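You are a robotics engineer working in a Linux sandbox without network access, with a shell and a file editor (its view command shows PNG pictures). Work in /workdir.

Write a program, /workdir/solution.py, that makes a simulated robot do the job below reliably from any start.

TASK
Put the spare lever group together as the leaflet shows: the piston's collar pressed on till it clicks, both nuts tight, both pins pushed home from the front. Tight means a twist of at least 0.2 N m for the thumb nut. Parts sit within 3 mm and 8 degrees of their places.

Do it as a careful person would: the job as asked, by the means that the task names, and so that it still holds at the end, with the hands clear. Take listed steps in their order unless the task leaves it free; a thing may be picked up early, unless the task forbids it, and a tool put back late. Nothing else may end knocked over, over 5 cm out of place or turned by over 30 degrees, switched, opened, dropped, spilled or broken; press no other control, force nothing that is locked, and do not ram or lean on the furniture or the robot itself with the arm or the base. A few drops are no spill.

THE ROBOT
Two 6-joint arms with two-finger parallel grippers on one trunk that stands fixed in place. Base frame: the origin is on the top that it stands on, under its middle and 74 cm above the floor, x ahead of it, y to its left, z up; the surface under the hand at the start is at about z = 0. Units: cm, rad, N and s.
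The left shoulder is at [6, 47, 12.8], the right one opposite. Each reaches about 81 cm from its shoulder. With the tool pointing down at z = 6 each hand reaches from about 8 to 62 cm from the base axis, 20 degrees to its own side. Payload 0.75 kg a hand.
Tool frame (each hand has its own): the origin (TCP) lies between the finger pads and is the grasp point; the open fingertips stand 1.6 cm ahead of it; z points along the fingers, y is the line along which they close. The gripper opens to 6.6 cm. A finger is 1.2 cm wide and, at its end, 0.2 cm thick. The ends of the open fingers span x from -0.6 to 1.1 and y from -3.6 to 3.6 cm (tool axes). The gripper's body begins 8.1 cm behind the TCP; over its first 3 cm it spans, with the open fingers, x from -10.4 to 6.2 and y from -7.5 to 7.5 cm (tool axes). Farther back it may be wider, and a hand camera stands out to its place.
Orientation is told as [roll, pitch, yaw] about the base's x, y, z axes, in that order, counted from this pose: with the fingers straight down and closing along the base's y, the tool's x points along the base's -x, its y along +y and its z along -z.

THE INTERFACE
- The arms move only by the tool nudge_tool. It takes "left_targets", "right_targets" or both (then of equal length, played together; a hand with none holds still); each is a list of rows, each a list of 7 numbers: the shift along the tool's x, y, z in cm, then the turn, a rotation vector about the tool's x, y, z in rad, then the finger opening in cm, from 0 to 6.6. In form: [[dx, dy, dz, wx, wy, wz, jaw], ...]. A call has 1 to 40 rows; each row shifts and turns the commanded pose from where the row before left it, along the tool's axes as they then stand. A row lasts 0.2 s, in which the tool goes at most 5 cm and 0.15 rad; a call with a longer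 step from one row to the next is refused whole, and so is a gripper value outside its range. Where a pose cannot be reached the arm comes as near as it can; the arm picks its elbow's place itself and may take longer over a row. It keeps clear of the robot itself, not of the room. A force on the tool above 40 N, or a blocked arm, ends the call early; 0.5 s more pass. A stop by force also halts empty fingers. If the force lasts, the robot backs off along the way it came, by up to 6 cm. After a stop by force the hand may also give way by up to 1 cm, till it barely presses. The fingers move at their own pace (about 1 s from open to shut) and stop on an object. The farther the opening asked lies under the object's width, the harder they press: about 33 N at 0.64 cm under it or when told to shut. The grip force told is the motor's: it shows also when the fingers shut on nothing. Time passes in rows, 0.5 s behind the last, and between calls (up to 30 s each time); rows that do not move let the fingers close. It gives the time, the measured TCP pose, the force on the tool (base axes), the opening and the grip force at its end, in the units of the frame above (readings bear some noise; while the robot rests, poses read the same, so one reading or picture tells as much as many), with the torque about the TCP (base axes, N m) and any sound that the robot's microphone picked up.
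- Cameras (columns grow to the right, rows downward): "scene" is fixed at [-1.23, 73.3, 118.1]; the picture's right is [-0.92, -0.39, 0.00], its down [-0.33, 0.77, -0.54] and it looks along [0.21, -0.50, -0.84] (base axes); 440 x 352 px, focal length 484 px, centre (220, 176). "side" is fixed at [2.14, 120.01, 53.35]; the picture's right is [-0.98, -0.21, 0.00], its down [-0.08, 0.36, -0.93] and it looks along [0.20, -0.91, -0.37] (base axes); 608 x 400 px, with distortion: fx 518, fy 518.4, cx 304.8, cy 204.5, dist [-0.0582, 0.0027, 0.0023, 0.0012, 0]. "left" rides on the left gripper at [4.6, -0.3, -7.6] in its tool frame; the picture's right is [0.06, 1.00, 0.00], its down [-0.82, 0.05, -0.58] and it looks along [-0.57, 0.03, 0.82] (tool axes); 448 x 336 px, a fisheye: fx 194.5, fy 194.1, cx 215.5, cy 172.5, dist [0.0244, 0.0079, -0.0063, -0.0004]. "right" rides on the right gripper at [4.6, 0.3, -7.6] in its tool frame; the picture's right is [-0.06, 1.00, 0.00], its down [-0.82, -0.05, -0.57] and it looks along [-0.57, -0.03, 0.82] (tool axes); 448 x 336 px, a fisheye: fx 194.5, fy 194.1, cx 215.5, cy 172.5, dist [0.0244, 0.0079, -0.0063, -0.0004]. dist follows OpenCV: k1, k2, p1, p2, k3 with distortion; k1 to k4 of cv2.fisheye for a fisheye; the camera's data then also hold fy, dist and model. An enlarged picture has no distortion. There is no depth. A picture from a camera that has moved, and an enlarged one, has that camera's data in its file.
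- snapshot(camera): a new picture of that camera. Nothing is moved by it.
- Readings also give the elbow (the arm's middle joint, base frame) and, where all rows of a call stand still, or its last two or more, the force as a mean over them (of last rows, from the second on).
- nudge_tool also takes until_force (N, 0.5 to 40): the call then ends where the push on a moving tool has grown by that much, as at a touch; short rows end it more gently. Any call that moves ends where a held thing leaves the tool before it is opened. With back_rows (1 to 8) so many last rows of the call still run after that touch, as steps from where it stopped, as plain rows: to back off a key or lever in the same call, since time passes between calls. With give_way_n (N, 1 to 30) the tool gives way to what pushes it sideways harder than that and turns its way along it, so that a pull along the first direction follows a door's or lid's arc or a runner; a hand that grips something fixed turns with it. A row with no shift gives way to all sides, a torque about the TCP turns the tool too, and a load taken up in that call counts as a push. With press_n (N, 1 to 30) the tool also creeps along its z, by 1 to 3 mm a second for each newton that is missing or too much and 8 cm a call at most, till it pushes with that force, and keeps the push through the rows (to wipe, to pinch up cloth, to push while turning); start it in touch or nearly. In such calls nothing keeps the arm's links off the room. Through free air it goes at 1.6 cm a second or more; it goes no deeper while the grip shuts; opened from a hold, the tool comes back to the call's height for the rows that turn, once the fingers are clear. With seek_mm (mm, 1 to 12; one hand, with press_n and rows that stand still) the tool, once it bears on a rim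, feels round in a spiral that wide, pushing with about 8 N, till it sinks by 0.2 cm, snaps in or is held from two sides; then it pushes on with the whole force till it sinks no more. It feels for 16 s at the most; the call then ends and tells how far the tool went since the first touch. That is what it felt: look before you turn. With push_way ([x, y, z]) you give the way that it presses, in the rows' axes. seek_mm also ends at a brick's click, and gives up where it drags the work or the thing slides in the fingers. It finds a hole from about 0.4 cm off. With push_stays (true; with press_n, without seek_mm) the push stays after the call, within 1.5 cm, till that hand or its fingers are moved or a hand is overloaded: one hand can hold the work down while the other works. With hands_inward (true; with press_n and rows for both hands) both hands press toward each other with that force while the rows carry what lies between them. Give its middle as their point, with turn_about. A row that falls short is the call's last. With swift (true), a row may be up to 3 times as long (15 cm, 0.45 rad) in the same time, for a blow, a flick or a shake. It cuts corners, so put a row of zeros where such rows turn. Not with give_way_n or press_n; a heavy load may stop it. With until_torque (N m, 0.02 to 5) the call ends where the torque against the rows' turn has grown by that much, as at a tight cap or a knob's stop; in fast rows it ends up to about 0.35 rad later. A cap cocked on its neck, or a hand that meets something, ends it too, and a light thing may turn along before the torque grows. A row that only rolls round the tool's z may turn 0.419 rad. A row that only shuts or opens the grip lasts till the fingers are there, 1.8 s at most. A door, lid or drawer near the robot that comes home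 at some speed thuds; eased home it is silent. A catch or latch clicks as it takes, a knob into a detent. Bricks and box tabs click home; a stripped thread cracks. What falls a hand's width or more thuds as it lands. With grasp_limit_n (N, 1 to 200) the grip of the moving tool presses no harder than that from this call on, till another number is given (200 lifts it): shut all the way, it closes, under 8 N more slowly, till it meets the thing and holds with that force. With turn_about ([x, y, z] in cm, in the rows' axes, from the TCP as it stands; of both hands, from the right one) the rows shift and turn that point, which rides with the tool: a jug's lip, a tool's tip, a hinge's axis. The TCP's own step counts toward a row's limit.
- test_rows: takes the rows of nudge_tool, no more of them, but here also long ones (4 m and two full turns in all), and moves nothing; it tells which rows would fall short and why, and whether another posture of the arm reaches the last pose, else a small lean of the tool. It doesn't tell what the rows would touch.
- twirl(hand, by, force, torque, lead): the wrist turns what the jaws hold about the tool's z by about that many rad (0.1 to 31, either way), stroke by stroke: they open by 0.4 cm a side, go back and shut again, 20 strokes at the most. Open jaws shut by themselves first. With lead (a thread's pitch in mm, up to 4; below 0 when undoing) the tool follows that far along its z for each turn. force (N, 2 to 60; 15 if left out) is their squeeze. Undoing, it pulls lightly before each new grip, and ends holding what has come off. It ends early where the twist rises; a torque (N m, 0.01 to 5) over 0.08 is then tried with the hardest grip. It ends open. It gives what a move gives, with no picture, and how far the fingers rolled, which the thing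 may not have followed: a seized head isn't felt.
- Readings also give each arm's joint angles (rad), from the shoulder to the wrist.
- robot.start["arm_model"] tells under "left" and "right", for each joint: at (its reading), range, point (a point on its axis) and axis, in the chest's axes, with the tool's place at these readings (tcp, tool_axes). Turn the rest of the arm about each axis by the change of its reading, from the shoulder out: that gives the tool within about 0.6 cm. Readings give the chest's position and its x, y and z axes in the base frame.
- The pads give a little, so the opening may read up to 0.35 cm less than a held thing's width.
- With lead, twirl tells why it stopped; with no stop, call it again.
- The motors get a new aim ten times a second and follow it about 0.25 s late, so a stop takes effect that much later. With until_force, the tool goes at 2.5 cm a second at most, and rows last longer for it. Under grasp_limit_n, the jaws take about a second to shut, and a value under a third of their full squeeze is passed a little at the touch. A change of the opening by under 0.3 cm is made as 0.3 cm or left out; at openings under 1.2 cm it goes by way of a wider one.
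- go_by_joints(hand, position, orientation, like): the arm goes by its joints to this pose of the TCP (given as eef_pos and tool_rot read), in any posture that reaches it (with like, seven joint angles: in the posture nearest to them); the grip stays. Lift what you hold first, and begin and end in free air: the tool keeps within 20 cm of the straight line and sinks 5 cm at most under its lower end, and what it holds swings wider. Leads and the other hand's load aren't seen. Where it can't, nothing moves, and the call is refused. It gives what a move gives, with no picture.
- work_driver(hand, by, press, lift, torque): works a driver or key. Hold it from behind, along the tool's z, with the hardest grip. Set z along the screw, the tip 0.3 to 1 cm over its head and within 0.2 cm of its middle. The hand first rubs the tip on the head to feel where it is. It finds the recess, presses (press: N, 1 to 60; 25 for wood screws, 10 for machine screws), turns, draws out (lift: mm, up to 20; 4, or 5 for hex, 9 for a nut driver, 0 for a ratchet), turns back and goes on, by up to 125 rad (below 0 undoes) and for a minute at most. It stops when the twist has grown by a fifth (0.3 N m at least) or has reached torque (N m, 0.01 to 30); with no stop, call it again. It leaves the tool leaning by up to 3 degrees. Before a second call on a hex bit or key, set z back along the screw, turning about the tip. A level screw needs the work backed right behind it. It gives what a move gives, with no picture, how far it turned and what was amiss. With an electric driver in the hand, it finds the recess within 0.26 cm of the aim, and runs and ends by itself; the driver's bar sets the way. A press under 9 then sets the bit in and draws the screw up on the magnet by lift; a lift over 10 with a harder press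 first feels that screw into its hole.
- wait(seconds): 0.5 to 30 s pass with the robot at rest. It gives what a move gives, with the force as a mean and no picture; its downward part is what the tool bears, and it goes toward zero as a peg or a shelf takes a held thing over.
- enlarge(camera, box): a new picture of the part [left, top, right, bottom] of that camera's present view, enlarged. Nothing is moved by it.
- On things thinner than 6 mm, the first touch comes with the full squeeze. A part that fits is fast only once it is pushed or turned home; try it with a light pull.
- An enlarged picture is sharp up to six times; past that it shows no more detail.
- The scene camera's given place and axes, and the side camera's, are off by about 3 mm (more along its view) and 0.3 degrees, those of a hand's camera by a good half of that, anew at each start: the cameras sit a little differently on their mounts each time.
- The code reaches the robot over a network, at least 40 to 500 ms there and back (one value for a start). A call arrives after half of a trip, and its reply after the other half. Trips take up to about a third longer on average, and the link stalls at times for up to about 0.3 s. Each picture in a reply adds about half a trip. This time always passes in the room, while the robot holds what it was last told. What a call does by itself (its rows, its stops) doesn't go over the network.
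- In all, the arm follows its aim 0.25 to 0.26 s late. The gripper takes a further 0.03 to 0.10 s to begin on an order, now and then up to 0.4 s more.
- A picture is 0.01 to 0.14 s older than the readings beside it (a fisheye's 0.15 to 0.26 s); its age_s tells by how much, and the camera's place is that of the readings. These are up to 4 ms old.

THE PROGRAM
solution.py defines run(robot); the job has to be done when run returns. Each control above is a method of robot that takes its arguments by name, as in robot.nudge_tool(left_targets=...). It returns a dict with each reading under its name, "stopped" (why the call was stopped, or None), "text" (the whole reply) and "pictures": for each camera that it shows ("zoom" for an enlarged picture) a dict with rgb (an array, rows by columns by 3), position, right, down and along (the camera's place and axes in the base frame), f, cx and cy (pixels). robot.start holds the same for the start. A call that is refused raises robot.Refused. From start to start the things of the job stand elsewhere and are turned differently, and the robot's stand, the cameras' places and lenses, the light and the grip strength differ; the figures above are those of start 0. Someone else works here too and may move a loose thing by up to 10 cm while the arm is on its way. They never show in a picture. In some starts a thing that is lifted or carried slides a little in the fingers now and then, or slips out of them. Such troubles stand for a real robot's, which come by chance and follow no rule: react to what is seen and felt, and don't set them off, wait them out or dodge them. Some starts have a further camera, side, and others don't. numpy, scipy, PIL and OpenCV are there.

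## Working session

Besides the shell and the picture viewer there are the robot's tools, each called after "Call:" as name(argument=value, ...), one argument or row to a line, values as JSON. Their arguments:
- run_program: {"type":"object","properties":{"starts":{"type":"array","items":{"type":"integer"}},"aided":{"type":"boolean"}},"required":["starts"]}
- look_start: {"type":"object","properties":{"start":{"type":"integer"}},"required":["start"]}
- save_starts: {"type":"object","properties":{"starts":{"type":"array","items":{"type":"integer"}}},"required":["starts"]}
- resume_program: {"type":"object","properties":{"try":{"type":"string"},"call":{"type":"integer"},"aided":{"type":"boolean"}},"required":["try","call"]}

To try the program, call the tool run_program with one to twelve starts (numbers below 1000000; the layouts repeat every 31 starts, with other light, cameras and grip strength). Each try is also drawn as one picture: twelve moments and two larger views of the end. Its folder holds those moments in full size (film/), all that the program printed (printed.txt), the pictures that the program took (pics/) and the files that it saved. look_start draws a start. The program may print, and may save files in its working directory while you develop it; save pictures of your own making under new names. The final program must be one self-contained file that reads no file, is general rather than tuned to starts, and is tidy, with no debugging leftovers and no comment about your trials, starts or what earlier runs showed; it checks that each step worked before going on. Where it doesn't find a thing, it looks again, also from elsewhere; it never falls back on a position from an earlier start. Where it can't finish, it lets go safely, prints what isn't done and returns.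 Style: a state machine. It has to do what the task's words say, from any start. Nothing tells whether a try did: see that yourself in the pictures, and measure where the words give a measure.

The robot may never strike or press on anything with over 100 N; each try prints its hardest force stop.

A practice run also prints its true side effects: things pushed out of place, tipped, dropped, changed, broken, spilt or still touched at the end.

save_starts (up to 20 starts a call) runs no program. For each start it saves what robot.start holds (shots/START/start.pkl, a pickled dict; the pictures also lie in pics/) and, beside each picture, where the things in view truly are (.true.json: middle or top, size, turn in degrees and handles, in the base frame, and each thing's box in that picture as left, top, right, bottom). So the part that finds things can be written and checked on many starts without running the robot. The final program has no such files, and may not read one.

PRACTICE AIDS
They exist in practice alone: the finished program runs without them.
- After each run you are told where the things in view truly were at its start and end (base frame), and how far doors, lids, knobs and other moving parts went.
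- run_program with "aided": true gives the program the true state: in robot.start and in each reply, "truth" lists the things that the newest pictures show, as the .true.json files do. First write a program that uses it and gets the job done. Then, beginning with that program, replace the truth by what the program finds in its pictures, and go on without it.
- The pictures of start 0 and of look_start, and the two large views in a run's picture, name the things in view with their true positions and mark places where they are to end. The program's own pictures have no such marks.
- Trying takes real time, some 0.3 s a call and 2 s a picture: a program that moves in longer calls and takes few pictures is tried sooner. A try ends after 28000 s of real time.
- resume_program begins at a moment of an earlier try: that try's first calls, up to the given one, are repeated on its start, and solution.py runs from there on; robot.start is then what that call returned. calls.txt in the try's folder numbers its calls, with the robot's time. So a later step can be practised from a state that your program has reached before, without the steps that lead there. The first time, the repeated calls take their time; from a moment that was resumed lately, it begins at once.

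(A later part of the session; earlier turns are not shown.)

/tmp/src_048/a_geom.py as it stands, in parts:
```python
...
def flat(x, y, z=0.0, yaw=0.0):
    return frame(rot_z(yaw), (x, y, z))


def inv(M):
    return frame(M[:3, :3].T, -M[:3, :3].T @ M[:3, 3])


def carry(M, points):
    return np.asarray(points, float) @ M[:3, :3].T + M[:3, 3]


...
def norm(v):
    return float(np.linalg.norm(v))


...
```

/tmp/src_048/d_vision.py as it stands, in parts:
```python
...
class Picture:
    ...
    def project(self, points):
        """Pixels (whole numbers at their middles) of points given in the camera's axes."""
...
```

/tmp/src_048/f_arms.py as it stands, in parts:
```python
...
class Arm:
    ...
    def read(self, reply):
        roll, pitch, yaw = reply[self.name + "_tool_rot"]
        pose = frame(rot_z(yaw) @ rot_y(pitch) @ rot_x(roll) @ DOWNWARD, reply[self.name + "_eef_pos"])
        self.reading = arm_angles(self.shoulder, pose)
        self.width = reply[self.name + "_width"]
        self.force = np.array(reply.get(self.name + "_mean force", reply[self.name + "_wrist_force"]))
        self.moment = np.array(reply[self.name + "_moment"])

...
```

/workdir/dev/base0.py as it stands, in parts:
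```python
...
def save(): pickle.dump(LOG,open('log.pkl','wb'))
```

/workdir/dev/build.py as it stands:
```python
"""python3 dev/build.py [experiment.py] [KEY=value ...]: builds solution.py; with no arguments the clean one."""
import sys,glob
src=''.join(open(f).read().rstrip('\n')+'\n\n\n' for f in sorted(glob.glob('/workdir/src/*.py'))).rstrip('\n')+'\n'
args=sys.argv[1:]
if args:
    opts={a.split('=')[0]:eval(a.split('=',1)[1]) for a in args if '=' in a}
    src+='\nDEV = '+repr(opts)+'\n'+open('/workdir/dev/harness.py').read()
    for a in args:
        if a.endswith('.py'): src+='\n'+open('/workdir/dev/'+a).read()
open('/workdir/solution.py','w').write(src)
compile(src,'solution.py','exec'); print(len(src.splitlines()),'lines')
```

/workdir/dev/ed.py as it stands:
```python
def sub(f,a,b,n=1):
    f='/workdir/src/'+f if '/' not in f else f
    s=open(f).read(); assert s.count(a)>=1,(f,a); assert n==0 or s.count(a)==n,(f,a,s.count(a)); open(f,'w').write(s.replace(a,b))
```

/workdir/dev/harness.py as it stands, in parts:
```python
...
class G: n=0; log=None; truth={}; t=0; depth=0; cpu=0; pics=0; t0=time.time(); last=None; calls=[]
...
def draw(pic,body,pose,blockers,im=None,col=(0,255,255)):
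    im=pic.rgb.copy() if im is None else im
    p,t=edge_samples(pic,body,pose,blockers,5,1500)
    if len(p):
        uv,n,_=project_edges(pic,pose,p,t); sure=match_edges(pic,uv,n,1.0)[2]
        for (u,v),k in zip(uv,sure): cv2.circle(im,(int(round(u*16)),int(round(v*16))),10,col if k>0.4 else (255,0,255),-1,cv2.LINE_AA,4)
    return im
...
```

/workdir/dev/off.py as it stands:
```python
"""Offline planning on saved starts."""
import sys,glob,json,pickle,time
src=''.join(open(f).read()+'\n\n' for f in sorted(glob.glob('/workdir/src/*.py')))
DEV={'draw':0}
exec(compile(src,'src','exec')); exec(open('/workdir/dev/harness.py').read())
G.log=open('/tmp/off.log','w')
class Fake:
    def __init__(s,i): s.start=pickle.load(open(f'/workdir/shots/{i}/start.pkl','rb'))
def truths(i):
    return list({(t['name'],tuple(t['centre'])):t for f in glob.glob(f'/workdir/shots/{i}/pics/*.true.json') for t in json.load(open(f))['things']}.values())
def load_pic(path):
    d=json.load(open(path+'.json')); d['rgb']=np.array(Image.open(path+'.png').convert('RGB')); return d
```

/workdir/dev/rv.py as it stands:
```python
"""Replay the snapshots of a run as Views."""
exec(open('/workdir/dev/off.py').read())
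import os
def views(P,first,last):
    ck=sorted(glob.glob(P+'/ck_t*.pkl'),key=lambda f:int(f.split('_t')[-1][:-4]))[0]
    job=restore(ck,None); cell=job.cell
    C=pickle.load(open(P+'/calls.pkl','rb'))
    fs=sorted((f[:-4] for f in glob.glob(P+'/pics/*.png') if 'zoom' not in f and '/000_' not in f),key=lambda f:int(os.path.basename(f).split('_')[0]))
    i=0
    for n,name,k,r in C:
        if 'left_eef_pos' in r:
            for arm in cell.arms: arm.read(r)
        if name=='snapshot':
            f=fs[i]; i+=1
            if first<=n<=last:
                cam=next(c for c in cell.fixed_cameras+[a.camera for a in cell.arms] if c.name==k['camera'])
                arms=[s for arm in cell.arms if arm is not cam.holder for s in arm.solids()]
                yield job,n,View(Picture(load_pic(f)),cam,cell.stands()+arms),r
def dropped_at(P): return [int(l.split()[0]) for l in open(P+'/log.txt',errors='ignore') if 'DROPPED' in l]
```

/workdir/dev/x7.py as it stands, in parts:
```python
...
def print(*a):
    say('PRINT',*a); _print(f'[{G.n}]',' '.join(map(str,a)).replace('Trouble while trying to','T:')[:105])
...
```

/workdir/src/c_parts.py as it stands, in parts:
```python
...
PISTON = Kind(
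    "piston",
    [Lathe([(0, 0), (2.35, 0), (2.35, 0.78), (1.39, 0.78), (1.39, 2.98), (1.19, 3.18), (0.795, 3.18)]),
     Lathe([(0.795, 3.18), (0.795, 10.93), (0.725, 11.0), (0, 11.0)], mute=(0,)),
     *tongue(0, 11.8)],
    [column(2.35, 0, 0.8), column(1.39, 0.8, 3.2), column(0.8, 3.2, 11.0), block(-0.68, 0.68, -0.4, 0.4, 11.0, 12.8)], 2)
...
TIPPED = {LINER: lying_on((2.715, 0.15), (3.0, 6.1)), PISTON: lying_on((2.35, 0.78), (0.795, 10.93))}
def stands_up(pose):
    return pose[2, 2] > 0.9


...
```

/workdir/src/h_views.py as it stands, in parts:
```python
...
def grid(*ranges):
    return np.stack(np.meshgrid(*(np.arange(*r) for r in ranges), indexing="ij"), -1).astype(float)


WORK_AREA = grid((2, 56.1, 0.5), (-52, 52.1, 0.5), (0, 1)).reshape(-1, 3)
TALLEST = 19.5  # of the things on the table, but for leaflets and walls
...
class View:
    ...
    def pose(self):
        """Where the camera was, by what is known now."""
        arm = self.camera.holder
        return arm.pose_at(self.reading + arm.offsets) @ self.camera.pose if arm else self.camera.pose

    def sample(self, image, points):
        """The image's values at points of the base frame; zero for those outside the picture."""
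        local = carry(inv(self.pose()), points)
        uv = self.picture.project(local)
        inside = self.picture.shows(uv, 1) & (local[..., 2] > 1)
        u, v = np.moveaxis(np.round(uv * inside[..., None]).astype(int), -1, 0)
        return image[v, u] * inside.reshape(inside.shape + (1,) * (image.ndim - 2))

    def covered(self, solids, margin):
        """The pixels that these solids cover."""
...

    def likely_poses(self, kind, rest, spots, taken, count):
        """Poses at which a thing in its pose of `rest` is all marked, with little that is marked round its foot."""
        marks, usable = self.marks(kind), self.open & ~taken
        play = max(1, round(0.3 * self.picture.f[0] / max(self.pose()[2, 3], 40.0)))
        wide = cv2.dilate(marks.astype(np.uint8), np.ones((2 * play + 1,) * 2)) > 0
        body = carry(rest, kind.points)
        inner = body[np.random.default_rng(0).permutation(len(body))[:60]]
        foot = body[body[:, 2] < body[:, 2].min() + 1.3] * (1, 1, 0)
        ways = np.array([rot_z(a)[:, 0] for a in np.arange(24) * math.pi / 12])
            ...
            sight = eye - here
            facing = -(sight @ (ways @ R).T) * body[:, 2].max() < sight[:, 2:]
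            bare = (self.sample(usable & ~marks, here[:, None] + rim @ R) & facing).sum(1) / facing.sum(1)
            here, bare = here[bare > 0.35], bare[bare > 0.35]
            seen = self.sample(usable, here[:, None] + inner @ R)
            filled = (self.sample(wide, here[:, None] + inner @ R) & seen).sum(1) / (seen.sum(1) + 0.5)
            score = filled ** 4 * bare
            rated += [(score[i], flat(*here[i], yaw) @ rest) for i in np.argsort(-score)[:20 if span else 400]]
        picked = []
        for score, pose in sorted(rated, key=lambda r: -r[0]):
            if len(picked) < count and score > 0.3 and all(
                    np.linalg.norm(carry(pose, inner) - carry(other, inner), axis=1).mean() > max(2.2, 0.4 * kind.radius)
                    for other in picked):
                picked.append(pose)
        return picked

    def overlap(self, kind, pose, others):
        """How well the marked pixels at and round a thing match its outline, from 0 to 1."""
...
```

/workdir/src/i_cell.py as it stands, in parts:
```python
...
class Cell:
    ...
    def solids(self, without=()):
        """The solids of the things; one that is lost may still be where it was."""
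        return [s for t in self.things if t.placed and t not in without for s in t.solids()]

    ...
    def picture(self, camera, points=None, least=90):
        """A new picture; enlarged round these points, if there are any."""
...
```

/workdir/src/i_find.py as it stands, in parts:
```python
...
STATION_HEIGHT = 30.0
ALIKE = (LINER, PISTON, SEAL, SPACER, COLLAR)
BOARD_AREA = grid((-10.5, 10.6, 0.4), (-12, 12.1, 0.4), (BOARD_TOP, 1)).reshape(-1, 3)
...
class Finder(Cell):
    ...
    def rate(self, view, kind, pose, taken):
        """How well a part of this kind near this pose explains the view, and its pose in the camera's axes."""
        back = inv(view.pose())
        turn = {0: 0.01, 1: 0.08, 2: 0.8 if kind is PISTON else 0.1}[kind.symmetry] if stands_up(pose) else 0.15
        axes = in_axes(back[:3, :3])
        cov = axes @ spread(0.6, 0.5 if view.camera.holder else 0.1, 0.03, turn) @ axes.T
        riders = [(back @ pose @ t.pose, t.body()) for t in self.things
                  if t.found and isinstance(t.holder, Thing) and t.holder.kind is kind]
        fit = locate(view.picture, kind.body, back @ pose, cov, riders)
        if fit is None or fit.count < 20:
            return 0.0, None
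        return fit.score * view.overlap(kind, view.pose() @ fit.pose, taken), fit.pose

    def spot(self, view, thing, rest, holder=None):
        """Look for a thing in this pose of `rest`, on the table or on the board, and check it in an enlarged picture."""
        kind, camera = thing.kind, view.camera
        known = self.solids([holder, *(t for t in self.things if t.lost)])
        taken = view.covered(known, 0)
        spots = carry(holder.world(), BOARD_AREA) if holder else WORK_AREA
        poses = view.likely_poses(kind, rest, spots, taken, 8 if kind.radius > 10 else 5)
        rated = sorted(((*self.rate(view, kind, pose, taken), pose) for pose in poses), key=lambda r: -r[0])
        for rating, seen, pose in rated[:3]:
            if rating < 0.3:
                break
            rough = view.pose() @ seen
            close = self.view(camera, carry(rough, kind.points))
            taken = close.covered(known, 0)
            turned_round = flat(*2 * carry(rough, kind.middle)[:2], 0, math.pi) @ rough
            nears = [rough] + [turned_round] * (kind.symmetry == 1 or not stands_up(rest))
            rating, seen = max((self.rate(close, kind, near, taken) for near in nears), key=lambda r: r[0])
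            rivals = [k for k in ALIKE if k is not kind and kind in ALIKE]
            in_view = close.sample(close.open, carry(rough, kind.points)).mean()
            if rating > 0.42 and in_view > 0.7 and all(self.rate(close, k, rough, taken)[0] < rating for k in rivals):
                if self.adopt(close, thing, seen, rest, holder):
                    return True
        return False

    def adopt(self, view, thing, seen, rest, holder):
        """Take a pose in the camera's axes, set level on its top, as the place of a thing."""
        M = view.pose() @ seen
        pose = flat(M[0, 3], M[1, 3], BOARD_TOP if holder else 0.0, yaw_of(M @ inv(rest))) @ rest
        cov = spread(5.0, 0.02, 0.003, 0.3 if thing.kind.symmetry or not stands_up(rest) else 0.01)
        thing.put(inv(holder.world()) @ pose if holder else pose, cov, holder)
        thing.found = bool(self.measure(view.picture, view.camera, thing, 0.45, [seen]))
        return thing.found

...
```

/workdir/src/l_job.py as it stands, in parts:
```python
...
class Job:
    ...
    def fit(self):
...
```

```bash
cd /workdir && cat > /tmp/t6.py <<'E'
exec(open('/workdir/dev/rv.py').read())
T={'31':(35.4,43.7),'43':(37.7,26),'48':(32.4,32.2),'51':(34,31.8),'55':(57.7,13.9),'57':(32.3,31.9)}
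ims=[]
for s in sys.argv[1:]:
    P=f'/workdir/runs/052_start{s}'; d=dropped_at(P)[0]; out=[]
    for job,n,view,r in views(P,d,d+75):
        cell=job.cell; thing=job.piston
        known=cell.solids([t for t in cell.things if t.lost]); taken=view.covered(known,0); t0=time.time()
        if not view.sample(view.open&~taken,np.array([[*T[s],1.5]]))[0]: continue
        poses=view.likely_poses(PISTON,TIPPED[PISTON],WORK_AREA,taken,60); t1=time.time()
        poses.sort(key=lambda p:-view.overlap(PISTON,p,taken))
        res=[]
        for p in poses[:5]:
            a=norm(carry(p,PISTON.middle)[:2]-T[s])
            rs=[]
            for roll in (0,45,90,135) if a<1.5 else (0,):
                r=cell.rate(view,PISTON,p@flat(0,0,0,math.radians(roll)),taken)[0]; rs.append(f'{r:.2f}/{G.fit.score:.2f}')
                if a<1.5 and roll==0:
                    u,v=view.picture.project(carry(inv(view.pose()),np.array([*T[s],1.5]))).astype(int); y0,x0=min(max(0,v-40),250),min(max(0,u-40),350)
                    ims.append(draw(view.picture,PISTON.body,G.fit.pose,[])[y0:y0+80,x0:x0+80])
            res.append(f'@{a:.1f} '+' '.join(rs))
        print(s,n,view.camera.name,' '.join(res))
ims=ims[:16]; ims+=[ims[0]*0]*(16-len(ims)); o=np.vstack([np.hstack(ims[:8]),np.hstack(ims[8:])]); Image.fromarray(o).resize((o.shape[1]*2,o.shape[0]*2),Image.BICUBIC).save('/tmp/m.png')
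E
python3 /tmp/t6.py 57 48 43 31 51
```

```text
57 116 scene @0.8 0.27/0.38 0.20/0.31 0.27/0.39 0.25/0.36 @48.8 0.19/0.41 @19.8 0.11/0.21 @16.2 0.09/0.18 @55.7 0.12/0.25
57 122 side @0.5 0.17/0.26 0.13/0.23 0.16/0.25 0.17/0.27 @6.1 0.14/0.27 @1.5 0.20/0.33 0.16/0.26 0.17/0.29 0.20/0.33 @19.9 0.17/0.27 @14.8 0.08/0.14
57 131 left @0.5 0.25/0.39 0.24/0.38 0.21/0.33 0.21/0.34 @23.5 0.17/0.32 @20.0 0.12/0.24 @24.8 0.15/0.32 @16.3 0.11/0.22
57 132 scene @0.8 0.26/0.38 0.20/0.30 0.27/0.37 0.25/0.36 @20.4 0.17/0.30 @48.8 0.19/0.41 @16.2 0.08/0.16 @55.7 0.09/0.20
57 139 left @25.8 0.13/0.22 @1.2 0.36/0.45 0.29/0.39 0.36/0.47 0.32/0.46 @24.8 0.08/0.23 @23.9 0.11/0.20 @27.6 0.18/0.31
57 147 left @0.5 0.28/0.42 0.27/0.41 0.27/0.40 0.27/0.41 @20.8 0.10/0.19 @18.8 0.14/0.26 @22.7 0.11/0.20 @24.0 0.12/0.27
57 152 scene @0.8 0.27/0.39 0.20/0.29 0.27/0.38 0.24/0.35 @16.1 0.11/0.21 @48.8 0.19/0.41 @55.7 0.09/0.20 @20.3 0.10/0.21
57 171 left @0.9 0.29/0.37 0.30/0.38 0.32/0.41 0.32/0.40 @18.0 0.11/0.19 @18.8 0.08/0.15 @20.6 0.10/0.19 @22.6 0.15/0.29
57 172 scene @0.8 0.27/0.38 0.21/0.31 0.27/0.38 0.26/0.38 @22.4 0.16/0.26 @14.9 0.14/0.21 @48.8 0.19/0.41 @55.7 0.09/0.20
48 104 left @0.3 0.34/0.40 0.30/0.36 0.28/0.35 0.31/0.36 @25.4 0.07/0.13 @26.2 0.09/0.19 @26.1 0.10/0.21 @35.4 0.11/0.20
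48 116 side @31.9 0.15/0.23 @24.4 0.20/0.31 @36.1 0.22/0.37 @35.2 0.24/0.39 @17.6 0.11/0.25
48 124 left @22.6 0.10/0.19 @19.3 0.13/0.25 @18.3 0.07/0.17 @25.0 0.12/0.27 @16.9 0.10/0.20
48 133 left @0.3 0.25/0.40 0.25/0.42 0.26/0.43 0.26/0.42 @21.4 0.08/0.14 @18.4 0.10/0.22 @18.0 0.08/0.21 @22.7 0.10/0.24
48 141 left @0.8 0.32/0.39 0.34/0.40 0.32/0.39 0.33/0.40 @35.5 0.14/0.26 @14.4 0.11/0.24 @32.6 0.07/0.19 @34.1 0.14/0.25
48 167 left @0.5 0.21/0.29 0.24/0.32 0.17/0.26 0.24/0.32 @23.6 0.12/0.25 @11.4 0.12/0.20 @17.5 0.10/0.17 @18.8 0.13/0.28
43 125 side @17.4 0.22/0.30 @22.0 0.30/0.38 @18.9 0.29/0.37 @12.9 0.12/0.17 @15.1 0.13/0.24
43 144 left @0.5 0.26/0.37 0.20/0.29 0.28/0.41 0.21/0.32 @3.6 0.14/0.23 @22.3 0.14/0.26 @18.8 0.08/0.18 @21.7 0.09/0.24
43 151 left @0.5 0.24/0.37 0.25/0.38 0.28/0.44 0.22/0.34 @22.2 0.11/0.20 @27.9 0.11/0.20 @21.2 0.09/0.19 @21.7 0.15/0.29
43 167 left @0.5 0.24/0.35 0.23/0.34 0.31/0.48 0.23/0.33 @3.2 0.25/0.36 @20.1 0.10/0.28 @22.6 0.06/0.12 @18.7 0.11/0.21
43 174 left @22.4 0.16/0.30 @18.3 0.11/0.20 @22.0 0.16/0.28 @20.5 0.12/0.25 @2.3 0.12/0.21
43 175 scene @0.2 0.14/0.23 0.12/0.24 0.14/0.24 0.12/0.27 @19.8 0.09/0.21 @18.0 0.11/0.30 @3.3 0.09/0.21 @20.6 0.15/0.30
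43 185 left @1.2 0.14/0.22 0.17/0.24 0.16/0.23 0.17/0.24 @24.7 0.08/0.15 @27.4 0.13/0.27 @27.1 0.11/0.23 @20.2 0.13/0.26
31 123 left @0.4 0.17/0.31 0.18/0.35 0.19/0.35 0.19/0.36 @22.7 0.10/0.24 @22.6 0.12/0.27 @13.8 0.10/0.22 @4.2 0.06/0.13
31 129 scene @65.8 0.14/0.30 @33.2 0.16/0.27 @37.8 0.15/0.27 @34.9 0.11/0.26 @22.0 0.12/0.27
31 135 side @26.5 0.31/0.41 @47.5 0.16/0.26 @22.8 0.11/0.22 @41.2 0.10/0.20 @62.0 0.17/0.28
31 146 left @25.9 0.13/0.28 @24.7 0.16/0.31 @22.0 0.10/0.20 @20.4 0.11/0.22 @24.4 0.14/0.29
31 147 scene @58.5 0.16/0.33 @62.1 0.15/0.32 @54.4 0.12/0.23 @65.8 0.13/0.30 @65.1 0.15/0.29
31 155 left @20.3 0.08/0.17 @9.5 0.09/0.20 @21.3 0.08/0.18 @26.2 0.10/0.21 @23.0 0.08/0.16
31 170 scene @33.9 0.13/0.30 @35.2 0.13/0.24 @65.8 0.14/0.31 @22.1 0.08/0.17 @34.5 0.11/0.26
31 187 left @0.8 0.20/0.26 0.19/0.36 0.00/0.28 0.00/0.23 @29.4 0.13/0.25 @28.6 0.18/0.33 @21.4 0.10/0.18 @25.5 0.17/0.30
31 188 scene @58.3 0.15/0.30 @65.8 0.13/0.30 @62.3 0.19/0.41 @36.5 0.10/0.19 @40.1 0.11/0.24
51 118 left @0.8 0.10/0.20 0.10/0.19 0.09/0.19 0.12/0.23 @52.1 0.11/0.20 @48.9 0.13/0.26 @56.1 0.20/0.42 @1.9 0.28/0.38
51 141 left @23.8 0.16/0.29 @26.2 0.15/0.29 @24.9 0.13/0.25 @17.5 0.06/0.14 @23.8 0.11/0.23
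51 151 left @6.5 0.10/0.22 @0.8 0.21/0.32 0.23/0.36 0.20/0.31 0.20/0.31 @25.5 0.12/0.25 @4.7 0.07/0.14 @26.8 0.11/0.22
51 158 left @0.2 0.25/0.34 0.27/0.35 0.25/0.34 0.27/0.35 @26.5 0.13/0.19 @21.4 0.10/0.17 @34.2 0.11/0.21 @26.1 0.08/0.18
```

```bash
cd /workdir && cat > /tmp/e3.py <<'E'
exec(open('dev/ed.py').read())
sub('h_views.py','''    def likely_poses(self, kind, rest, spots, taken, count):''','''    def likely_poses(self, kind, rest, spots, taken):''')
sub('h_views.py','''        picked = []
        for score, pose in sorted(rated, key=lambda r: -r[0]):
            if len(picked) < count and score > 0.3 and all(
                    np.linalg.norm(carry(pose, inner) - carry(other, inner), axis=1).mean() > max(2.2, 0.4 * kind.radius)
                    for other in picked):
                picked.append(pose)
        return picked
''','''        picked, shapes, large = [], np.full((1, *inner.shape), np.inf), kind.radius > 10
        for score, pose in sorted(rated, key=lambda r: -r[0]):
            if score < 0.3 or len(picked) == (8 if large else 50):
                break
            if np.linalg.norm(shapes - carry(pose, inner), axis=2).mean(1).min() > max(2.2, 0.4 * kind.radius):
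                picked.append(pose)
                shapes = np.vstack([shapes, carry(pose, inner)[None]])
        return picked if large else sorted(picked, key=lambda pose: -self.overlap(kind, pose, taken))[:6]
''')
sub('h_views.py','grid((2, 56.1, 0.5)','grid((2, 60.1, 0.5)')
sub('i_find.py','view.likely_poses(kind, rest, spots, taken, 8 if kind.radius > 10 else 5)','view.likely_poses(kind, rest, spots, taken)')
sub('i_find.py','''        return fit.score * view.overlap(kind, view.pose() @ fit.pose, taken), fit.pose
''','''        clearness = 1.0 if stands_up(pose) else LYING_CLEARNESS
        return fit.score / clearness * view.overlap(kind, view.pose() @ fit.pose, taken), fit.pose
''')
sub('i_find.py','''ALIKE = (''','''LYING_CLEARNESS = 0.72  # the edges of a part that lies on its side show so much less clearly
ALIKE = (''')
sub('i_find.py','thing, 0.45, [seen]))','thing, 0.45 if stands_up(rest) else 0.38, [seen]))')
E
python3 /tmp/e3.py; grep -n "WORK_AREA" src/*.py; ls dev/s*.py; head -40 dev/s9.py
```

```text
src/h_views.py:7:WORK_AREA = grid((2, 60.1, 0.5), (-52, 52.1, 0.5), (0, 1)).reshape(-1, 3)
src/h_views.py:33:            seen = self.sample(hue, WORK_AREA[::7])[self.sample(self.open, WORK_AREA[::7])]
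src/i_find.py:43:        spots = carry(holder.world(), BOARD_AREA) if holder else WORK_AREA
dev/s1.py
dev/s2.py
dev/s3.py
dev/s4.py
dev/s5.py
dev/s6.py
dev/s7.py
dev/s8.py
dev/s9.py
dev/sb.py
dev/smoke.py
exec(open('/workdir/dev/off.py').read())
job=Job(Fake(0)); cell=job.cell; cam=cell.fixed_cameras[0]; T=truths(0)
for a in cell.arms: a.reading=arm_angles(a.shoulder,frame(DOWNWARD,(26,a.shoulder[1],30)))
board=cell.things[1]; board.put(true_pose([t for t in T if t['name']=='parts board'][0]),spread(.1,.1,.01,.01))
v0=View(Picture(load_pic('runs/042_start0/pics/018_scene')),cam,cell.stands())
for n in ('023','025','026'):
    d=load_pic(f'runs/042_start0/pics/{n}_zoom'); v=View(Picture(d),cam,cell.stands()); print(n,v.picture.f,v.open.mean(),v.dark.mean())
    taken=v.covered(cell.solids([board]),0)
    print(v.likely_poses(NUT,np.eye(4),carry(board.world(),BOARD_AREA),taken,5))
m=v.picture.rgb.copy(); m[v.dark]=(255,0,255); m[taken]//=2
Image.fromarray(np.hstack([v.picture.rgb,m])).save('/tmp/m.png')
h=hues(v.picture.rgb)-cam.table_hue
for u,w in ((306,70),(306,85),(306,89),(342,152),(342,156),(338,158),(215,140),(260,265),(100,315),(92,80),(100,110),(225,135)): print(u,w,v.picture.rgb[w,u],h[w,u])
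print(cam.table_hue)
spots=carry(board.world(),BOARD_AREA); kind=NUT; body=kind.points
print(len(body), body[:,2].min(), body[:,2].max(), np.hypot(body[:,0],body[:,1]).max())
for t in T:
    if t['name']=='thumb nut':
        P=body+t['centre']-(0,0,.8); print(v.sample(v.dark,P).mean())
        for p in v.picture.project(carry(inv(v.pose()),P)).astype(int): m[p[1],p[0]]=(0,255,0)
Image.fromarray(cv2.resize(m[30:190,240:420],None,fx=4,fy=4,interpolation=cv2.INTER_NEAREST)).save('/tmp/m.png')
```

```bash
cd /workdir && grep -a "left the tool" runs/04[5-9]*/log.txt | grep -a "nudge" | sed -E 's/runs.(0[0-9]+_start[0-9]+).*nudge (.) ([0-9]+).*pos (\[[^]]*\]).*/\1 \2 \3 \4/'; python3 dev/build.py x7.py x8.py tries=3 ck=0 drop="[1,0,3,1,0,2,5]" high="(6,14)"
```

```text
045_start13 l 33 [36.17 26.59 21.18]
045_start3 l 7 [37.51 19.14  9.54]
046_start12 r 28 [24.83 -2.98 20.51]
046_start13 r 34 [46.36 -2.96 13.93]
047_start10 l 18 [34.81 20.79 20.54]
047_start5 l 40 [26.14 30.37 22.36]
047_start7 r 21 [24.15 10.39 11.75]
048_start11 l 4 [36.76 10.28 18.68]
048_start11 l 4 [36.63 10.2  20.35]
048_start16 l 5 [22.8  15.25  4.93]
048_start21 l 23 [15.27 -7.89  9.5 ]
049_start13 l 40 [16.78  6.4  23.15]
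049_start15 l 25 [31.3  16.19 15.64]
049_start21 r 26 [ 33.69 -15.66  20.09]
049_start25 r 17 [47.68 -5.42 14.15]
049_start25 r 4 [48.13 -6.1  14.01]
2916 lines
```

Call:
run_program(
  starts=[43,48,51,57],
  aided=true,
)

```text
start 43: the program ran to its end; ended at 460 s after 348 calls; force stops 0; side effects: lg piston is still touched; picture: runs/053_start43/film.png
truly, at the start (base frame, cm): spare group head middle [39.3, 6.4, 7.9], turned -74.0 degrees; cylinder liner middle [29.7, 23.5, 3.2], turned 173.0 degrees; piston middle [46.1, 31.8, 6.4], turned -139.0 degrees; piston seal middle [29.0, 37.8, 0.4], turned 118.0 degrees; piston seal middle [9.7, 15.1, 0.4], turned 73.0 degrees; spacer ring middle [24.2, 12.1, 0.4], turned -131.0 degrees; cylinder cover middle [28.6, -12.9, 2.3], turned -91.0 degrees; hand lever middle [40.0, -19.7, 3.9], turned -91.0 degrees; cross pin middle [31.4, -22.5, 3.4], turned -91.0 degrees; cross pin middle [31.3, -27.5, 3.4], turned -91.0 degrees; piston collar middle [40.7, 24.2, 0.8], turned -97.0 degrees; thumb nut middle [20.0, -21.4, 1.6], turned 146.0 degrees; thumb nut middle [21.4, -27.8, 1.6], turned -91.0 degrees; parts board middle [31.0, -19.5, 2.4], turned -91.0 degrees; lever group leaflet middle [62.0, 0.4, 13.3], turned -85.0 degrees; mill crank middle [41.6, 49.2, 16.3], turned -90.0 degrees
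truly, at the end (base frame, cm): spare group head middle [39.3, 6.4, 7.9], turned -74.0 degrees; cylinder liner middle [28.3, 22.7, 3.2], turned 116.0 degrees; piston middle [18.8, 4.9, 5.3], turned -135.0 degrees; piston seal middle [29.0, 37.8, 0.4], turned 118.0 degrees; piston seal middle [9.7, 15.1, 0.4], turned 73.0 degrees; spacer ring middle [23.5, 12.5, 0.4], turned -132.0 degrees; cylinder cover middle [28.6, -12.9, 2.3], turned -91.0 degrees; hand lever middle [40.0, -19.7, 3.9], turned -91.0 degrees; cross pin middle [31.4, -22.5, 3.4], turned -91.0 degrees; cross pin middle [31.3, -27.5, 3.4], turned -91.0 degrees; piston collar middle [40.7, 24.2, 0.8], turned -97.0 degrees; thumb nut middle [20.0, -21.4, 1.6], turned 146.0 degrees; thumb nut middle [21.4, -27.8, 1.6], turned -91.0 degrees; parts board middle [31.0, -19.5, 2.4], turned -91.0 degrees; worn cone burr middle [27.9, 46.5, 2.0], turned -92.0 degrees; lever group leaflet middle [62.0, 0.4, 13.3], turned -85.0 degrees
[164] OK piston calls 56 troubles 1 relays 0
[213] OK liner calls 20 troubles 1 relays 0
[265] OK spacer ring calls 24 troubles 1 relays 0
[347] OK piston calls 55 troubles 2 relays 1
~~~~^^^^^^^^^^
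  File "solution.py", line 2153, in set_down
    self.approach(arm, stand.way[-1])
    ~~~~~~~~~~~~~^^^^^^^^^^^^^^^^^^^^
  File "solution.py", line 2758, in g
    try: r=f(self,*a,**k)
           ~^^^^^^^^^^^^^
  File "solution.py", line 2019, in approach
    self.travel(arm, goal, self.check_table)
    ~~~~~~~~~~~^^^^^^^^^^^^^^^^^^^^^^^^^^^^^
  File "solution.py", line 2758, in g
    try: r=f(self,*a,**k)
           ~^^^^^^^^^^^^^
  File "solution.py", line 1662, in travel
    raise Trouble(f"no free way for the {arm.name} arm")
<run_path>.Trouble: no free way for the left arm

calls 348 t 459.1 real 333 cpu 80

start 48: the program ran to its end; ended at 819 s after 564 calls; force stops 0; side effects: none; picture: runs/053_start48/film.png
truly, at the start (base frame, cm): spare group head middle [22.6, 3.9, 7.9], turned 92.0 degrees; cylinder liner middle [41.3, 14.6, 3.2], turned -15.0 degrees; piston middle [43.5, 29.8, 6.4], turned -131.0 degrees; piston seal middle [4.6, 12.2, 0.4], turned 91.0 degrees; piston seal middle [12.6, 32.5, 0.4], turned -155.0 degrees; spacer ring middle [22.5, 19.1, 0.4], turned -83.0 degrees; cylinder cover middle [21.5, -19.0, 2.3], turned -87.0 degrees; hand lever middle [33.4, -24.9, 3.9], turned -87.0 degrees; cross pin middle [24.9, -28.3, 3.4], turned -87.0 degrees; cross pin middle [25.2, -33.3, 3.4], turned -87.0 degrees; piston collar middle [30.7, 21.3, 0.8], turned -120.0 degrees; thumb nut middle [15.0, -28.4, 1.6], turned -87.0 degrees; thumb nut middle [15.6, -36.2, 1.6], turned 148.0 degrees; crank nut middle [36.6, 48.4, 16.3], turned -90.0 degrees; mill crank middle [36.6, 44.2, 16.3], turned -90.0 degrees; mill hopper middle [36.6, 48.4, 11.5], turned -90.0 degrees
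truly, at the end (base frame, cm): 
[155] OK piston calls 54 troubles 1 relays 1
[262] OK liner calls 79 troubles 1 relays 2
[311] OK spacer ring calls 20 troubles 1 relays 0
[564] FAILED piston lost [([35.7, 2.3, 6.4], 0)]
calls 564 t 815.5 real 612 cpu 187

start 51: the program ran to its end; ended at 980 s after 620 calls; force stops 0; side effects: lg piston was dropped, not set down; lg spacer was dropped, not set down; picture: runs/053_start51/film.png
truly, at the start (base frame, cm): spare group head middle [21.5, 3.7, 7.9], turned -75.0 degrees; cylinder liner middle [32.3, 29.1, 3.2], turned -88.0 degrees; piston middle [47.3, 26.7, 6.4], turned -85.0 degrees; piston seal middle [46.4, 9.0, 0.4], turned 91.0 degrees; piston seal middle [41.4, -2.0, 0.4], turned -14.0 degrees; spacer ring middle [16.1, 26.2, 0.4], turned 98.0 degrees; cylinder cover middle [32.5, -18.1, 2.3], turned -89.0 degrees; hand lever middle [44.1, -24.5, 3.9], turned -89.0 degrees; cross pin middle [35.5, -27.5, 3.4], turned -89.0 degrees; cross pin middle [35.6, -32.5, 3.4], turned -89.0 degrees; piston collar middle [38.5, 10.5, 0.8], turned -89.0 degrees; thumb nut middle [25.6, -27.2, 1.6], turned -89.0 degrees; thumb nut middle [25.7, -33.2, 1.6], turned -89.0 degrees; lever group leaflet middle [63.9, -3.4, 13.3], turned -91.0 degrees; parts board middle [35.1, -24.5, 2.4], turned -89.0 degrees; mill crank middle [41.6, 49.2, 16.3], turned -90.0 degrees
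truly, at the end (base frame, cm): spare group head middle [21.5, 3.7, 7.9], turned -75.0 degrees; cylinder liner middle [32.9, 22.5, 3.2], turned -94.0 degrees; piston middle [10.7, -12.5, 6.4], turned 50.0 degrees; piston seal middle [45.6, 17.9, 0.4], turned 104.0 degrees; piston seal middle [41.4, -2.0, 0.4], turned -14.0 degrees; spacer ring middle [15.6, 27.3, 0.4], turned 101.0 degrees; cylinder cover middle [32.5, -18.1, 2.3], turned -89.0 degrees; hand lever middle [44.1, -24.5, 3.9], turned -89.0 degrees; cross pin middle [35.5, -27.5, 3.4], turned -89.0 degrees; cross pin middle [35.6, -32.5, 3.4], turned -89.0 degrees; piston collar middle [38.1, 10.2, 0.8], turned -89.0 degrees; thumb nut middle [25.6, -27.2, 1.6], turned -89.0 degrees; thumb nut middle [25.7, -33.2, 1.6], turned -89.0 degrees; lever group leaflet middle [63.9, -3.4, 13.3], turned -91.0 degrees; parts board middle [35.1, -24.5, 2.4], turned -89.0 degrees; worn cone burr middle [27.6, 46.4, 2.0], turned -90.0 degrees
[159] OK piston calls 51 troubles 2 relays 0
[236] FAILED liner found [([29.5, 33.5, 7.7], 88)]
[288] OK spacer ring calls 23 troubles 1 relays 0
[413] FAILED piston found [([10.7, -12.5, 6.4], 0)]
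[515] OK liner calls 84 troubles 1 relays 2
[561] OK seal calls 19 troubles 1 relays 0
[609] OK collar calls 19 troubles 1 relays 0
calls 620 t 980.0 real 596 cpu 128

start 57: the program ran to its end; ended at 948 s after 493 calls; force stops 0; side effects: none; picture: runs/053_start57/film.png
truly, at the start (base frame, cm): spare group head middle [30.5, 3.4, 7.9], turned -97.0 degrees; cylinder liner middle [40.3, 21.3, 3.2], turned -108.0 degrees; piston middle [43.5, 34.2, 6.4], turned 19.0 degrees; piston seal middle [14.7, 12.0, 0.4], turned 95.0 degrees; piston seal middle [13.2, 26.6, 0.4], turned -2.0 degrees; spacer ring middle [26.4, 35.5, 0.4], turned -110.0 degrees; cylinder cover middle [27.0, -18.6, 2.3], turned -90.0 degrees; hand lever middle [38.5, -25.2, 3.9], turned -90.0 degrees; cross pin middle [29.9, -28.1, 3.4], turned -90.0 degrees; cross pin middle [29.9, -33.1, 3.4], turned -90.0 degrees; piston collar middle [24.8, 23.4, 0.8], turned -59.0 degrees; thumb nut middle [20.0, -27.6, 1.6], turned -90.0 degrees; thumb nut middle [20.0, -33.6, 1.6], turned -90.0 degrees; parts board middle [29.5, -25.1, 2.4], turned -90.0 degrees; lever group leaflet middle [56.8, 1.5, 13.3], turned -89.0 degrees
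truly, at the end (base frame, cm): spare group head middle [30.5, 3.4, 7.9], turned -97.0 degrees; cylinder liner middle [6.1, -31.6, 2.9], turned -104.0 degrees; piston middle [33.1, 38.3, 1.5], turned 76.0 degrees; piston seal middle [15.2, 12.8, 0.4], turned 94.0 degrees; piston seal middle [13.2, 26.6, 0.4], turned -2.0 degrees; spacer ring middle [17.8, 2.7, 0.4], turned -8.0 degrees; cylinder cover middle [27.0, -18.6, 2.3], turned -90.0 degrees; hand lever middle [38.5, -25.2, 3.9], turned -90.0 degrees; cross pin middle [29.9, -28.1, 3.4], turned -90.0 degrees; cross pin middle [29.9, -33.1, 3.4], turned -90.0 degrees; piston collar middle [25.2, 22.8, 0.8], turned -29.0 degrees; thumb nut middle [20.0, -27.6, 1.6], turned -90.0 degrees; thumb nut middle [20.0, -33.6, 1.6], turned -90.0 degrees; worn cone burr middle [22.6, 46.4, 2.0], turned -90.0 degrees; mill crank middle [36.6, 49.2, 16.3], turned -90.0 degrees; ring burr middle [36.6, 53.4, 8.0], turned -90.0 degrees
[159] FAILED piston found [([33.1, 38.3, 1.5], 99)]
[274] FAILED liner found [([13.1, -7.3, 3.2], 0)]
[312] OK spacer ring calls 20 troubles 1 relays 0
[326] FAILED piston found [([33.1, 38.3, 1.5], 99)]
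[382] FAILED liner found [([9.3, -33.1, 12.1], 87)]
[435] OK seal calls 21 troubles 1 relays 0
[482] OK collar calls 20 troubles 1 relays 0
calls 493 t 947.5 real 586 cpu 160
```

```bash
cd /workdir && for s in 43 48 51 57; do echo == $s; grep -a -E "PRINT|PLAN|DROPPED|make_room" runs/053_start$s/log.txt | cut -c1-130; done
```

```text
== 43
 105  117.2  PLAN left cost 0.36 grip 0.28 home
 108  124.4  DROPPED
 164  190.8  PLAN left cost 5.41 grip 3.45 home
 164  190.8  PRINT OK piston calls 56 troubles 1 relays 0
 190  237.3  PLAN left cost 0.15 grip 0.00 home
 193  245.4  DROPPED
 213  267.4  PLAN left cost 0.15 grip 0.00 home
 213  267.4  PRINT OK liner calls 20 troubles 1 relays 0
 238  302.3  PLAN left cost 0.19 grip 0.07 home
 241  309.6  DROPPED
 265  333.9  PLAN left cost 0.19 grip 0.07 home
 265  333.9  PRINT OK spacer ring calls 24 troubles 1 relays 0
 289  363.0  PLAN left cost 0.61 grip 0.28 home
 292  370.7  DROPPED
 295  375.2  PRINT the left arm fell short
 319  411.0  PLAN left cost 0.91 grip 0.81 RELAY
 347  459.1  PLAN left cost 4.53 grip 3.45 home
 347  459.1  PRINT OK piston calls 55 troubles 2 relays 1
== 48
  98  124.2  PLAN left cost 0.39 grip 0.28 home
 101  131.2  DROPPED
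 129  179.5  PLAN left cost 8.78 grip 3.21 RELAY
 155  225.7  PLAN left cost 0.75 grip 0.28 home
 155  225.7  PRINT OK piston calls 54 troubles 1 relays 1
 180  259.8  PLAN left cost 0.07 grip 0.07 home
 183  267.3  DROPPED
 212  318.5  PLAN left cost 1.59 grip 0.81 RELAY
 239  366.5  PLAN left cost 0.39 grip 0.01 RELAY
 262  405.2  PLAN left cost 0.07 grip 0.07 home
 262  405.2  PRINT OK liner calls 79 troubles 1 relays 2
 288  445.3  PLAN left cost 0.47 grip 0.28 home
 291  452.9  DROPPED
 311  485.3  PLAN left cost 0.16 grip 0.07 home
 311  485.3  PRINT OK spacer ring calls 20 troubles 1 relays 0
 339  531.9  PLAN left cost 0.59 grip 0.28 home
 342  539.0  DROPPED
 457  682.4  PRINT not found: piston
 564  815.5  PRINT not found: piston
 564  815.5  PRINT FAILED piston lost [([35.7, 2.3, 6.4], 0)]
== 51
 105  127.5  PLAN left cost 0.03 grip 0.00 home
 108  134.9  DROPPED
 132  164.2  PRINT the piston is not where it was
 159  196.1  PLAN left cost 8.16 grip 3.69 home
 159  196.1  PRINT OK piston calls 51 troubles 2 relays 0
 193  255.1  PLAN left cost 0.02 grip 0.00 home
 196  262.2  DROPPED
 218  297.9  PRINT the fingers met something beside the liner
 234  325.4  PRINT no way to lift the liner
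 236  328.6  PRINT FAILED liner found [([29.5, 33.5, 7.7], 88)]
 262  373.6  PLAN left cost 0.01 grip 0.00 home
 265  382.0  DROPPED
 288  409.4  PLAN left cost 0.01 grip 0.00 home
 288  409.4  PRINT OK spacer ring calls 23 troubles 1 relays 0
 315  447.6  PLAN left cost 0.00 grip 0.00 home
 318  455.1  DROPPED
 344  498.9  PLAN left cost 1.22 grip 1.21 RELAY
 370  543.8  PLAN left cost 5.56 grip 0.49 RELAY
 402  614.3  PLAN right cost 1.52 grip 0.09 RELAY
 413  637.0  PRINT FAILED piston found [([10.7, -12.5, 6.4], 0)]
 428  663.9  PLAN left cost 0.02 grip 0.00 home
 431  671.7  DROPPED
 460  721.8  PLAN left cost 0.89 grip 0.81 RELAY
 488  774.2  PLAN left cost 0.83 grip 0.09 RELAY
 515  829.5  PLAN left cost 0.02 grip 0.00 home
 515  829.5  PRINT OK liner calls 84 troubles 1 relays 2
 539  862.0  PLAN left cost 0.21 grip 0.07 home
 542  872.1  DROPPED
 561  896.6  PLAN left cost 0.22 grip 0.07 home
 561  896.6  PRINT OK seal calls 19 troubles 1 relays 0
 587  934.5  PLAN left cost 0.00 grip 0.00 home
 590  941.6  DROPPED
 609  966.8  PLAN left cost 0.00 grip 0.00 home
 609  966.8  PRINT OK collar calls 19 troubles 1 relays 0
== 57
 107  148.9  PLAN left cost 0.35 grip 0.28 home
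 110  156.7  DROPPED
 133  164.0  STATE make_room | put the piston in | real 158 cpu 50
 146  216.4  PLAN left cost 0.02 grip 0.00 RELAY
 157  237.9  STATE make_room | put the piston in | real 196 cpu 60
 157  237.9  TRACE make_room
 157  237.9  PRINT no grip for the piston
 159  250.6  STATE make_room | put the piston in | real 207 cpu 68
 159  250.6  TRACE make_room
 159  250.6  PRINT no grip for the piston
 159  250.6  PRINT FAILED piston found [([33.1, 38.3, 1.5], 99)]
 173  282.8  PLAN left cost 0.17 grip 0.00 home
 176  290.5  DROPPED
 204  352.8  PLAN left cost 5.18 grip 1.21 RELAY
 233  425.8  PLAN right cost 0.97 grip 0.81 RELAY
 262  486.9  PLAN right cost 1.08 grip 0.01 RELAY
 274  516.2  PRINT FAILED liner found [([13.1, -7.3, 3.2], 0)]
 289  550.1  PLAN left cost 0.21 grip 0.00 home
 292  558.6  DROPPED
 312  585.7  PLAN left cost 0.23 grip 0.07 home
 312  585.7  PRINT OK spacer ring calls 20 troubles 1 relays 0
 324  608.9  STATE make_room | put the piston in | real 404 cpu 116
 324  608.9  TRACE make_room
 324  608.9  PRINT no grip for the piston
 326  621.1  STATE make_room | put the piston in | real 415 cpu 124
 326  621.1  TRACE make_room
 326  621.1  PRINT no grip for the piston
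 326  621.1  STATE make_room | put the piston in | real 423 cpu 131
 326  621.1  TRACE make_room
 326  621.1  PRINT no grip for the piston
 326  621.1  PRINT FAILED piston found [([33.1, 38.3, 1.5], 99)]
 340  657.1  PLAN left cost 0.74 grip 0.28 home
 343  665.7  DROPPED
 362  709.5  PRINT the right arm fell short
 381  751.0  PRINT the liner is not seen in the hand
 382  755.3  PRINT FAILED liner found [([9.3, -33.1, 12.1], 87)]
 411  820.5  PLAN left cost 0.07 grip 0.00 home
 414  830.5  DROPPED
 435  859.5  PLAN left cost 0.07 grip 0.00 home
 435  859.5  PRINT OK seal calls 21 troubles 1 relays 0
 459  894.0  PLAN left cost 0.07 grip 0.07 home
 462  902.1  DROPPED
 482  928.4  PLAN left cost 0.07 grip 0.07 home
 482  928.4  PRINT OK collar calls 20 troubles 1 relays 0
```

```bash
cd /workdir && P=runs/053_start48; awk '$1>=342 && $1<=457' $P/log.txt | grep -a -E "rate \w+ piston \[ ?3[3-8]\.\S* +-?[0-5]\.|see piston OK|STATE" | cut -c1-150 | head -20; ls $P/pics | grep png | grep -v zoom | awk -F_ '$1>380 && $1<520' | tr '\n' ' '; grep -a "see liner\|see piston" $P/log.txt | awk '$1>255 && $1<345' | tail -8 | cut -c1-200
```

```text
 342  539.0  STATE recover | put the piston in | real 341 cpu 70
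 345  543.9  STATE search | put the piston in | real 343 cpu 70
 351  545.8        rate right piston [33.3   2.78] 0.00 edges 0.00
 417  633.1        rate right piston [33.35  3.05] 0.00 edges 0.00
 430  650.1        rate right piston [33.28  3.97] 0.00 edges 0.00
 457  682.4  STATE recover | put the piston in | real 476 cpu 130
 457  682.4  STATE search | put the piston in | real 476 cpu 130
391_left.png 394_right.png 396_scene.png 402_side.png 410_left.png 411_scene.png 419_left.png 423_left.png 424_scene.png 433_left.png 444_left.png 445_scene.png 455_left.png 459_right.png 462_scene.png 470_right.png 473_right.png 475_scene.png 483_right.png 489_right.png 491_scene.png 499_right.png 502_left.png 503_right.png 506_scene.png 512_side.png  256  396.3      see liner OK score 0.61 n 642 chi 0.4 off [-0.05 -0.    0.  ] [-0.2 -0.1  0. ] sd 0.11 err [-0.07  0.05 -0.  ] tilt 0.1/0 yaw -165.1/-123.0 cpu 0.3
 262  405.2     see liner OK score 0.56 n 644 chi 0.1 off [-0.02  0.03 -0.  ] [-0.2 -0.  -0.1] sd 0.18 err [-0.01  0.13 -0.02] tilt 0.1/0 yaw -90.1/-123.0 cpu 0.4
 263  405.2    see liner OK score 0.57 n 642 chi 0.0 off [-0.  0. -0.] [-0.  0. -0.] sd 0.09 err [-0.01  0.13 -0.02] tilt 0.1/0 yaw -90.0/-123.0 cpu 0.4
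 273  418.9     see liner OK score 0.66 n 617 chi 0.7 off [ 0.01 -0.03  0.02] [-0.2 -0.  -0.1] sd 0.34 err [ 0.02  0.09 -0.  ] tilt 0.0/0 yaw -89.9/-124.0 cpu 0.3
 328  517.3      see piston OK score 0.75 n 483 chi 0.7 off [0.01 0.02 0.07] [-0.2 -0.   0.1] sd 0.21 err [-0.04  0.21  0.01] tilt 0.1/0 yaw -0.5/0.0 cpu 0.2
 329  517.3      see piston OK score 0.76 n 456 chi 5.2 off [ 0.08 -0.08  0.02] [-0.1  0.1  0. ] sd 0.05 err [-0.05  0.22  0.  ] tilt 0.1/0 yaw -0.5/0.0 cpu 0.9
 331  521.5      see piston OK score 0.75 n 490 chi 0.8 off [-0.05  0.03 -0.02] [-0.2 -0.  -0.1] sd 0.11 err [-0.06  0.2   0.  ] tilt 0.1/0 yaw -0.4/0.0 cpu 0.1
 339  531.9     see piston OK score 0.73 n 467 chi 0.3 off [ 0.01 -0.08 -0.04] [ 0.   0.2 -0.1] sd 0.33 err [-0.3   0.28  2.78] tilt 0.6/0 yaw 0.1/0.0 cpu 0.3
```

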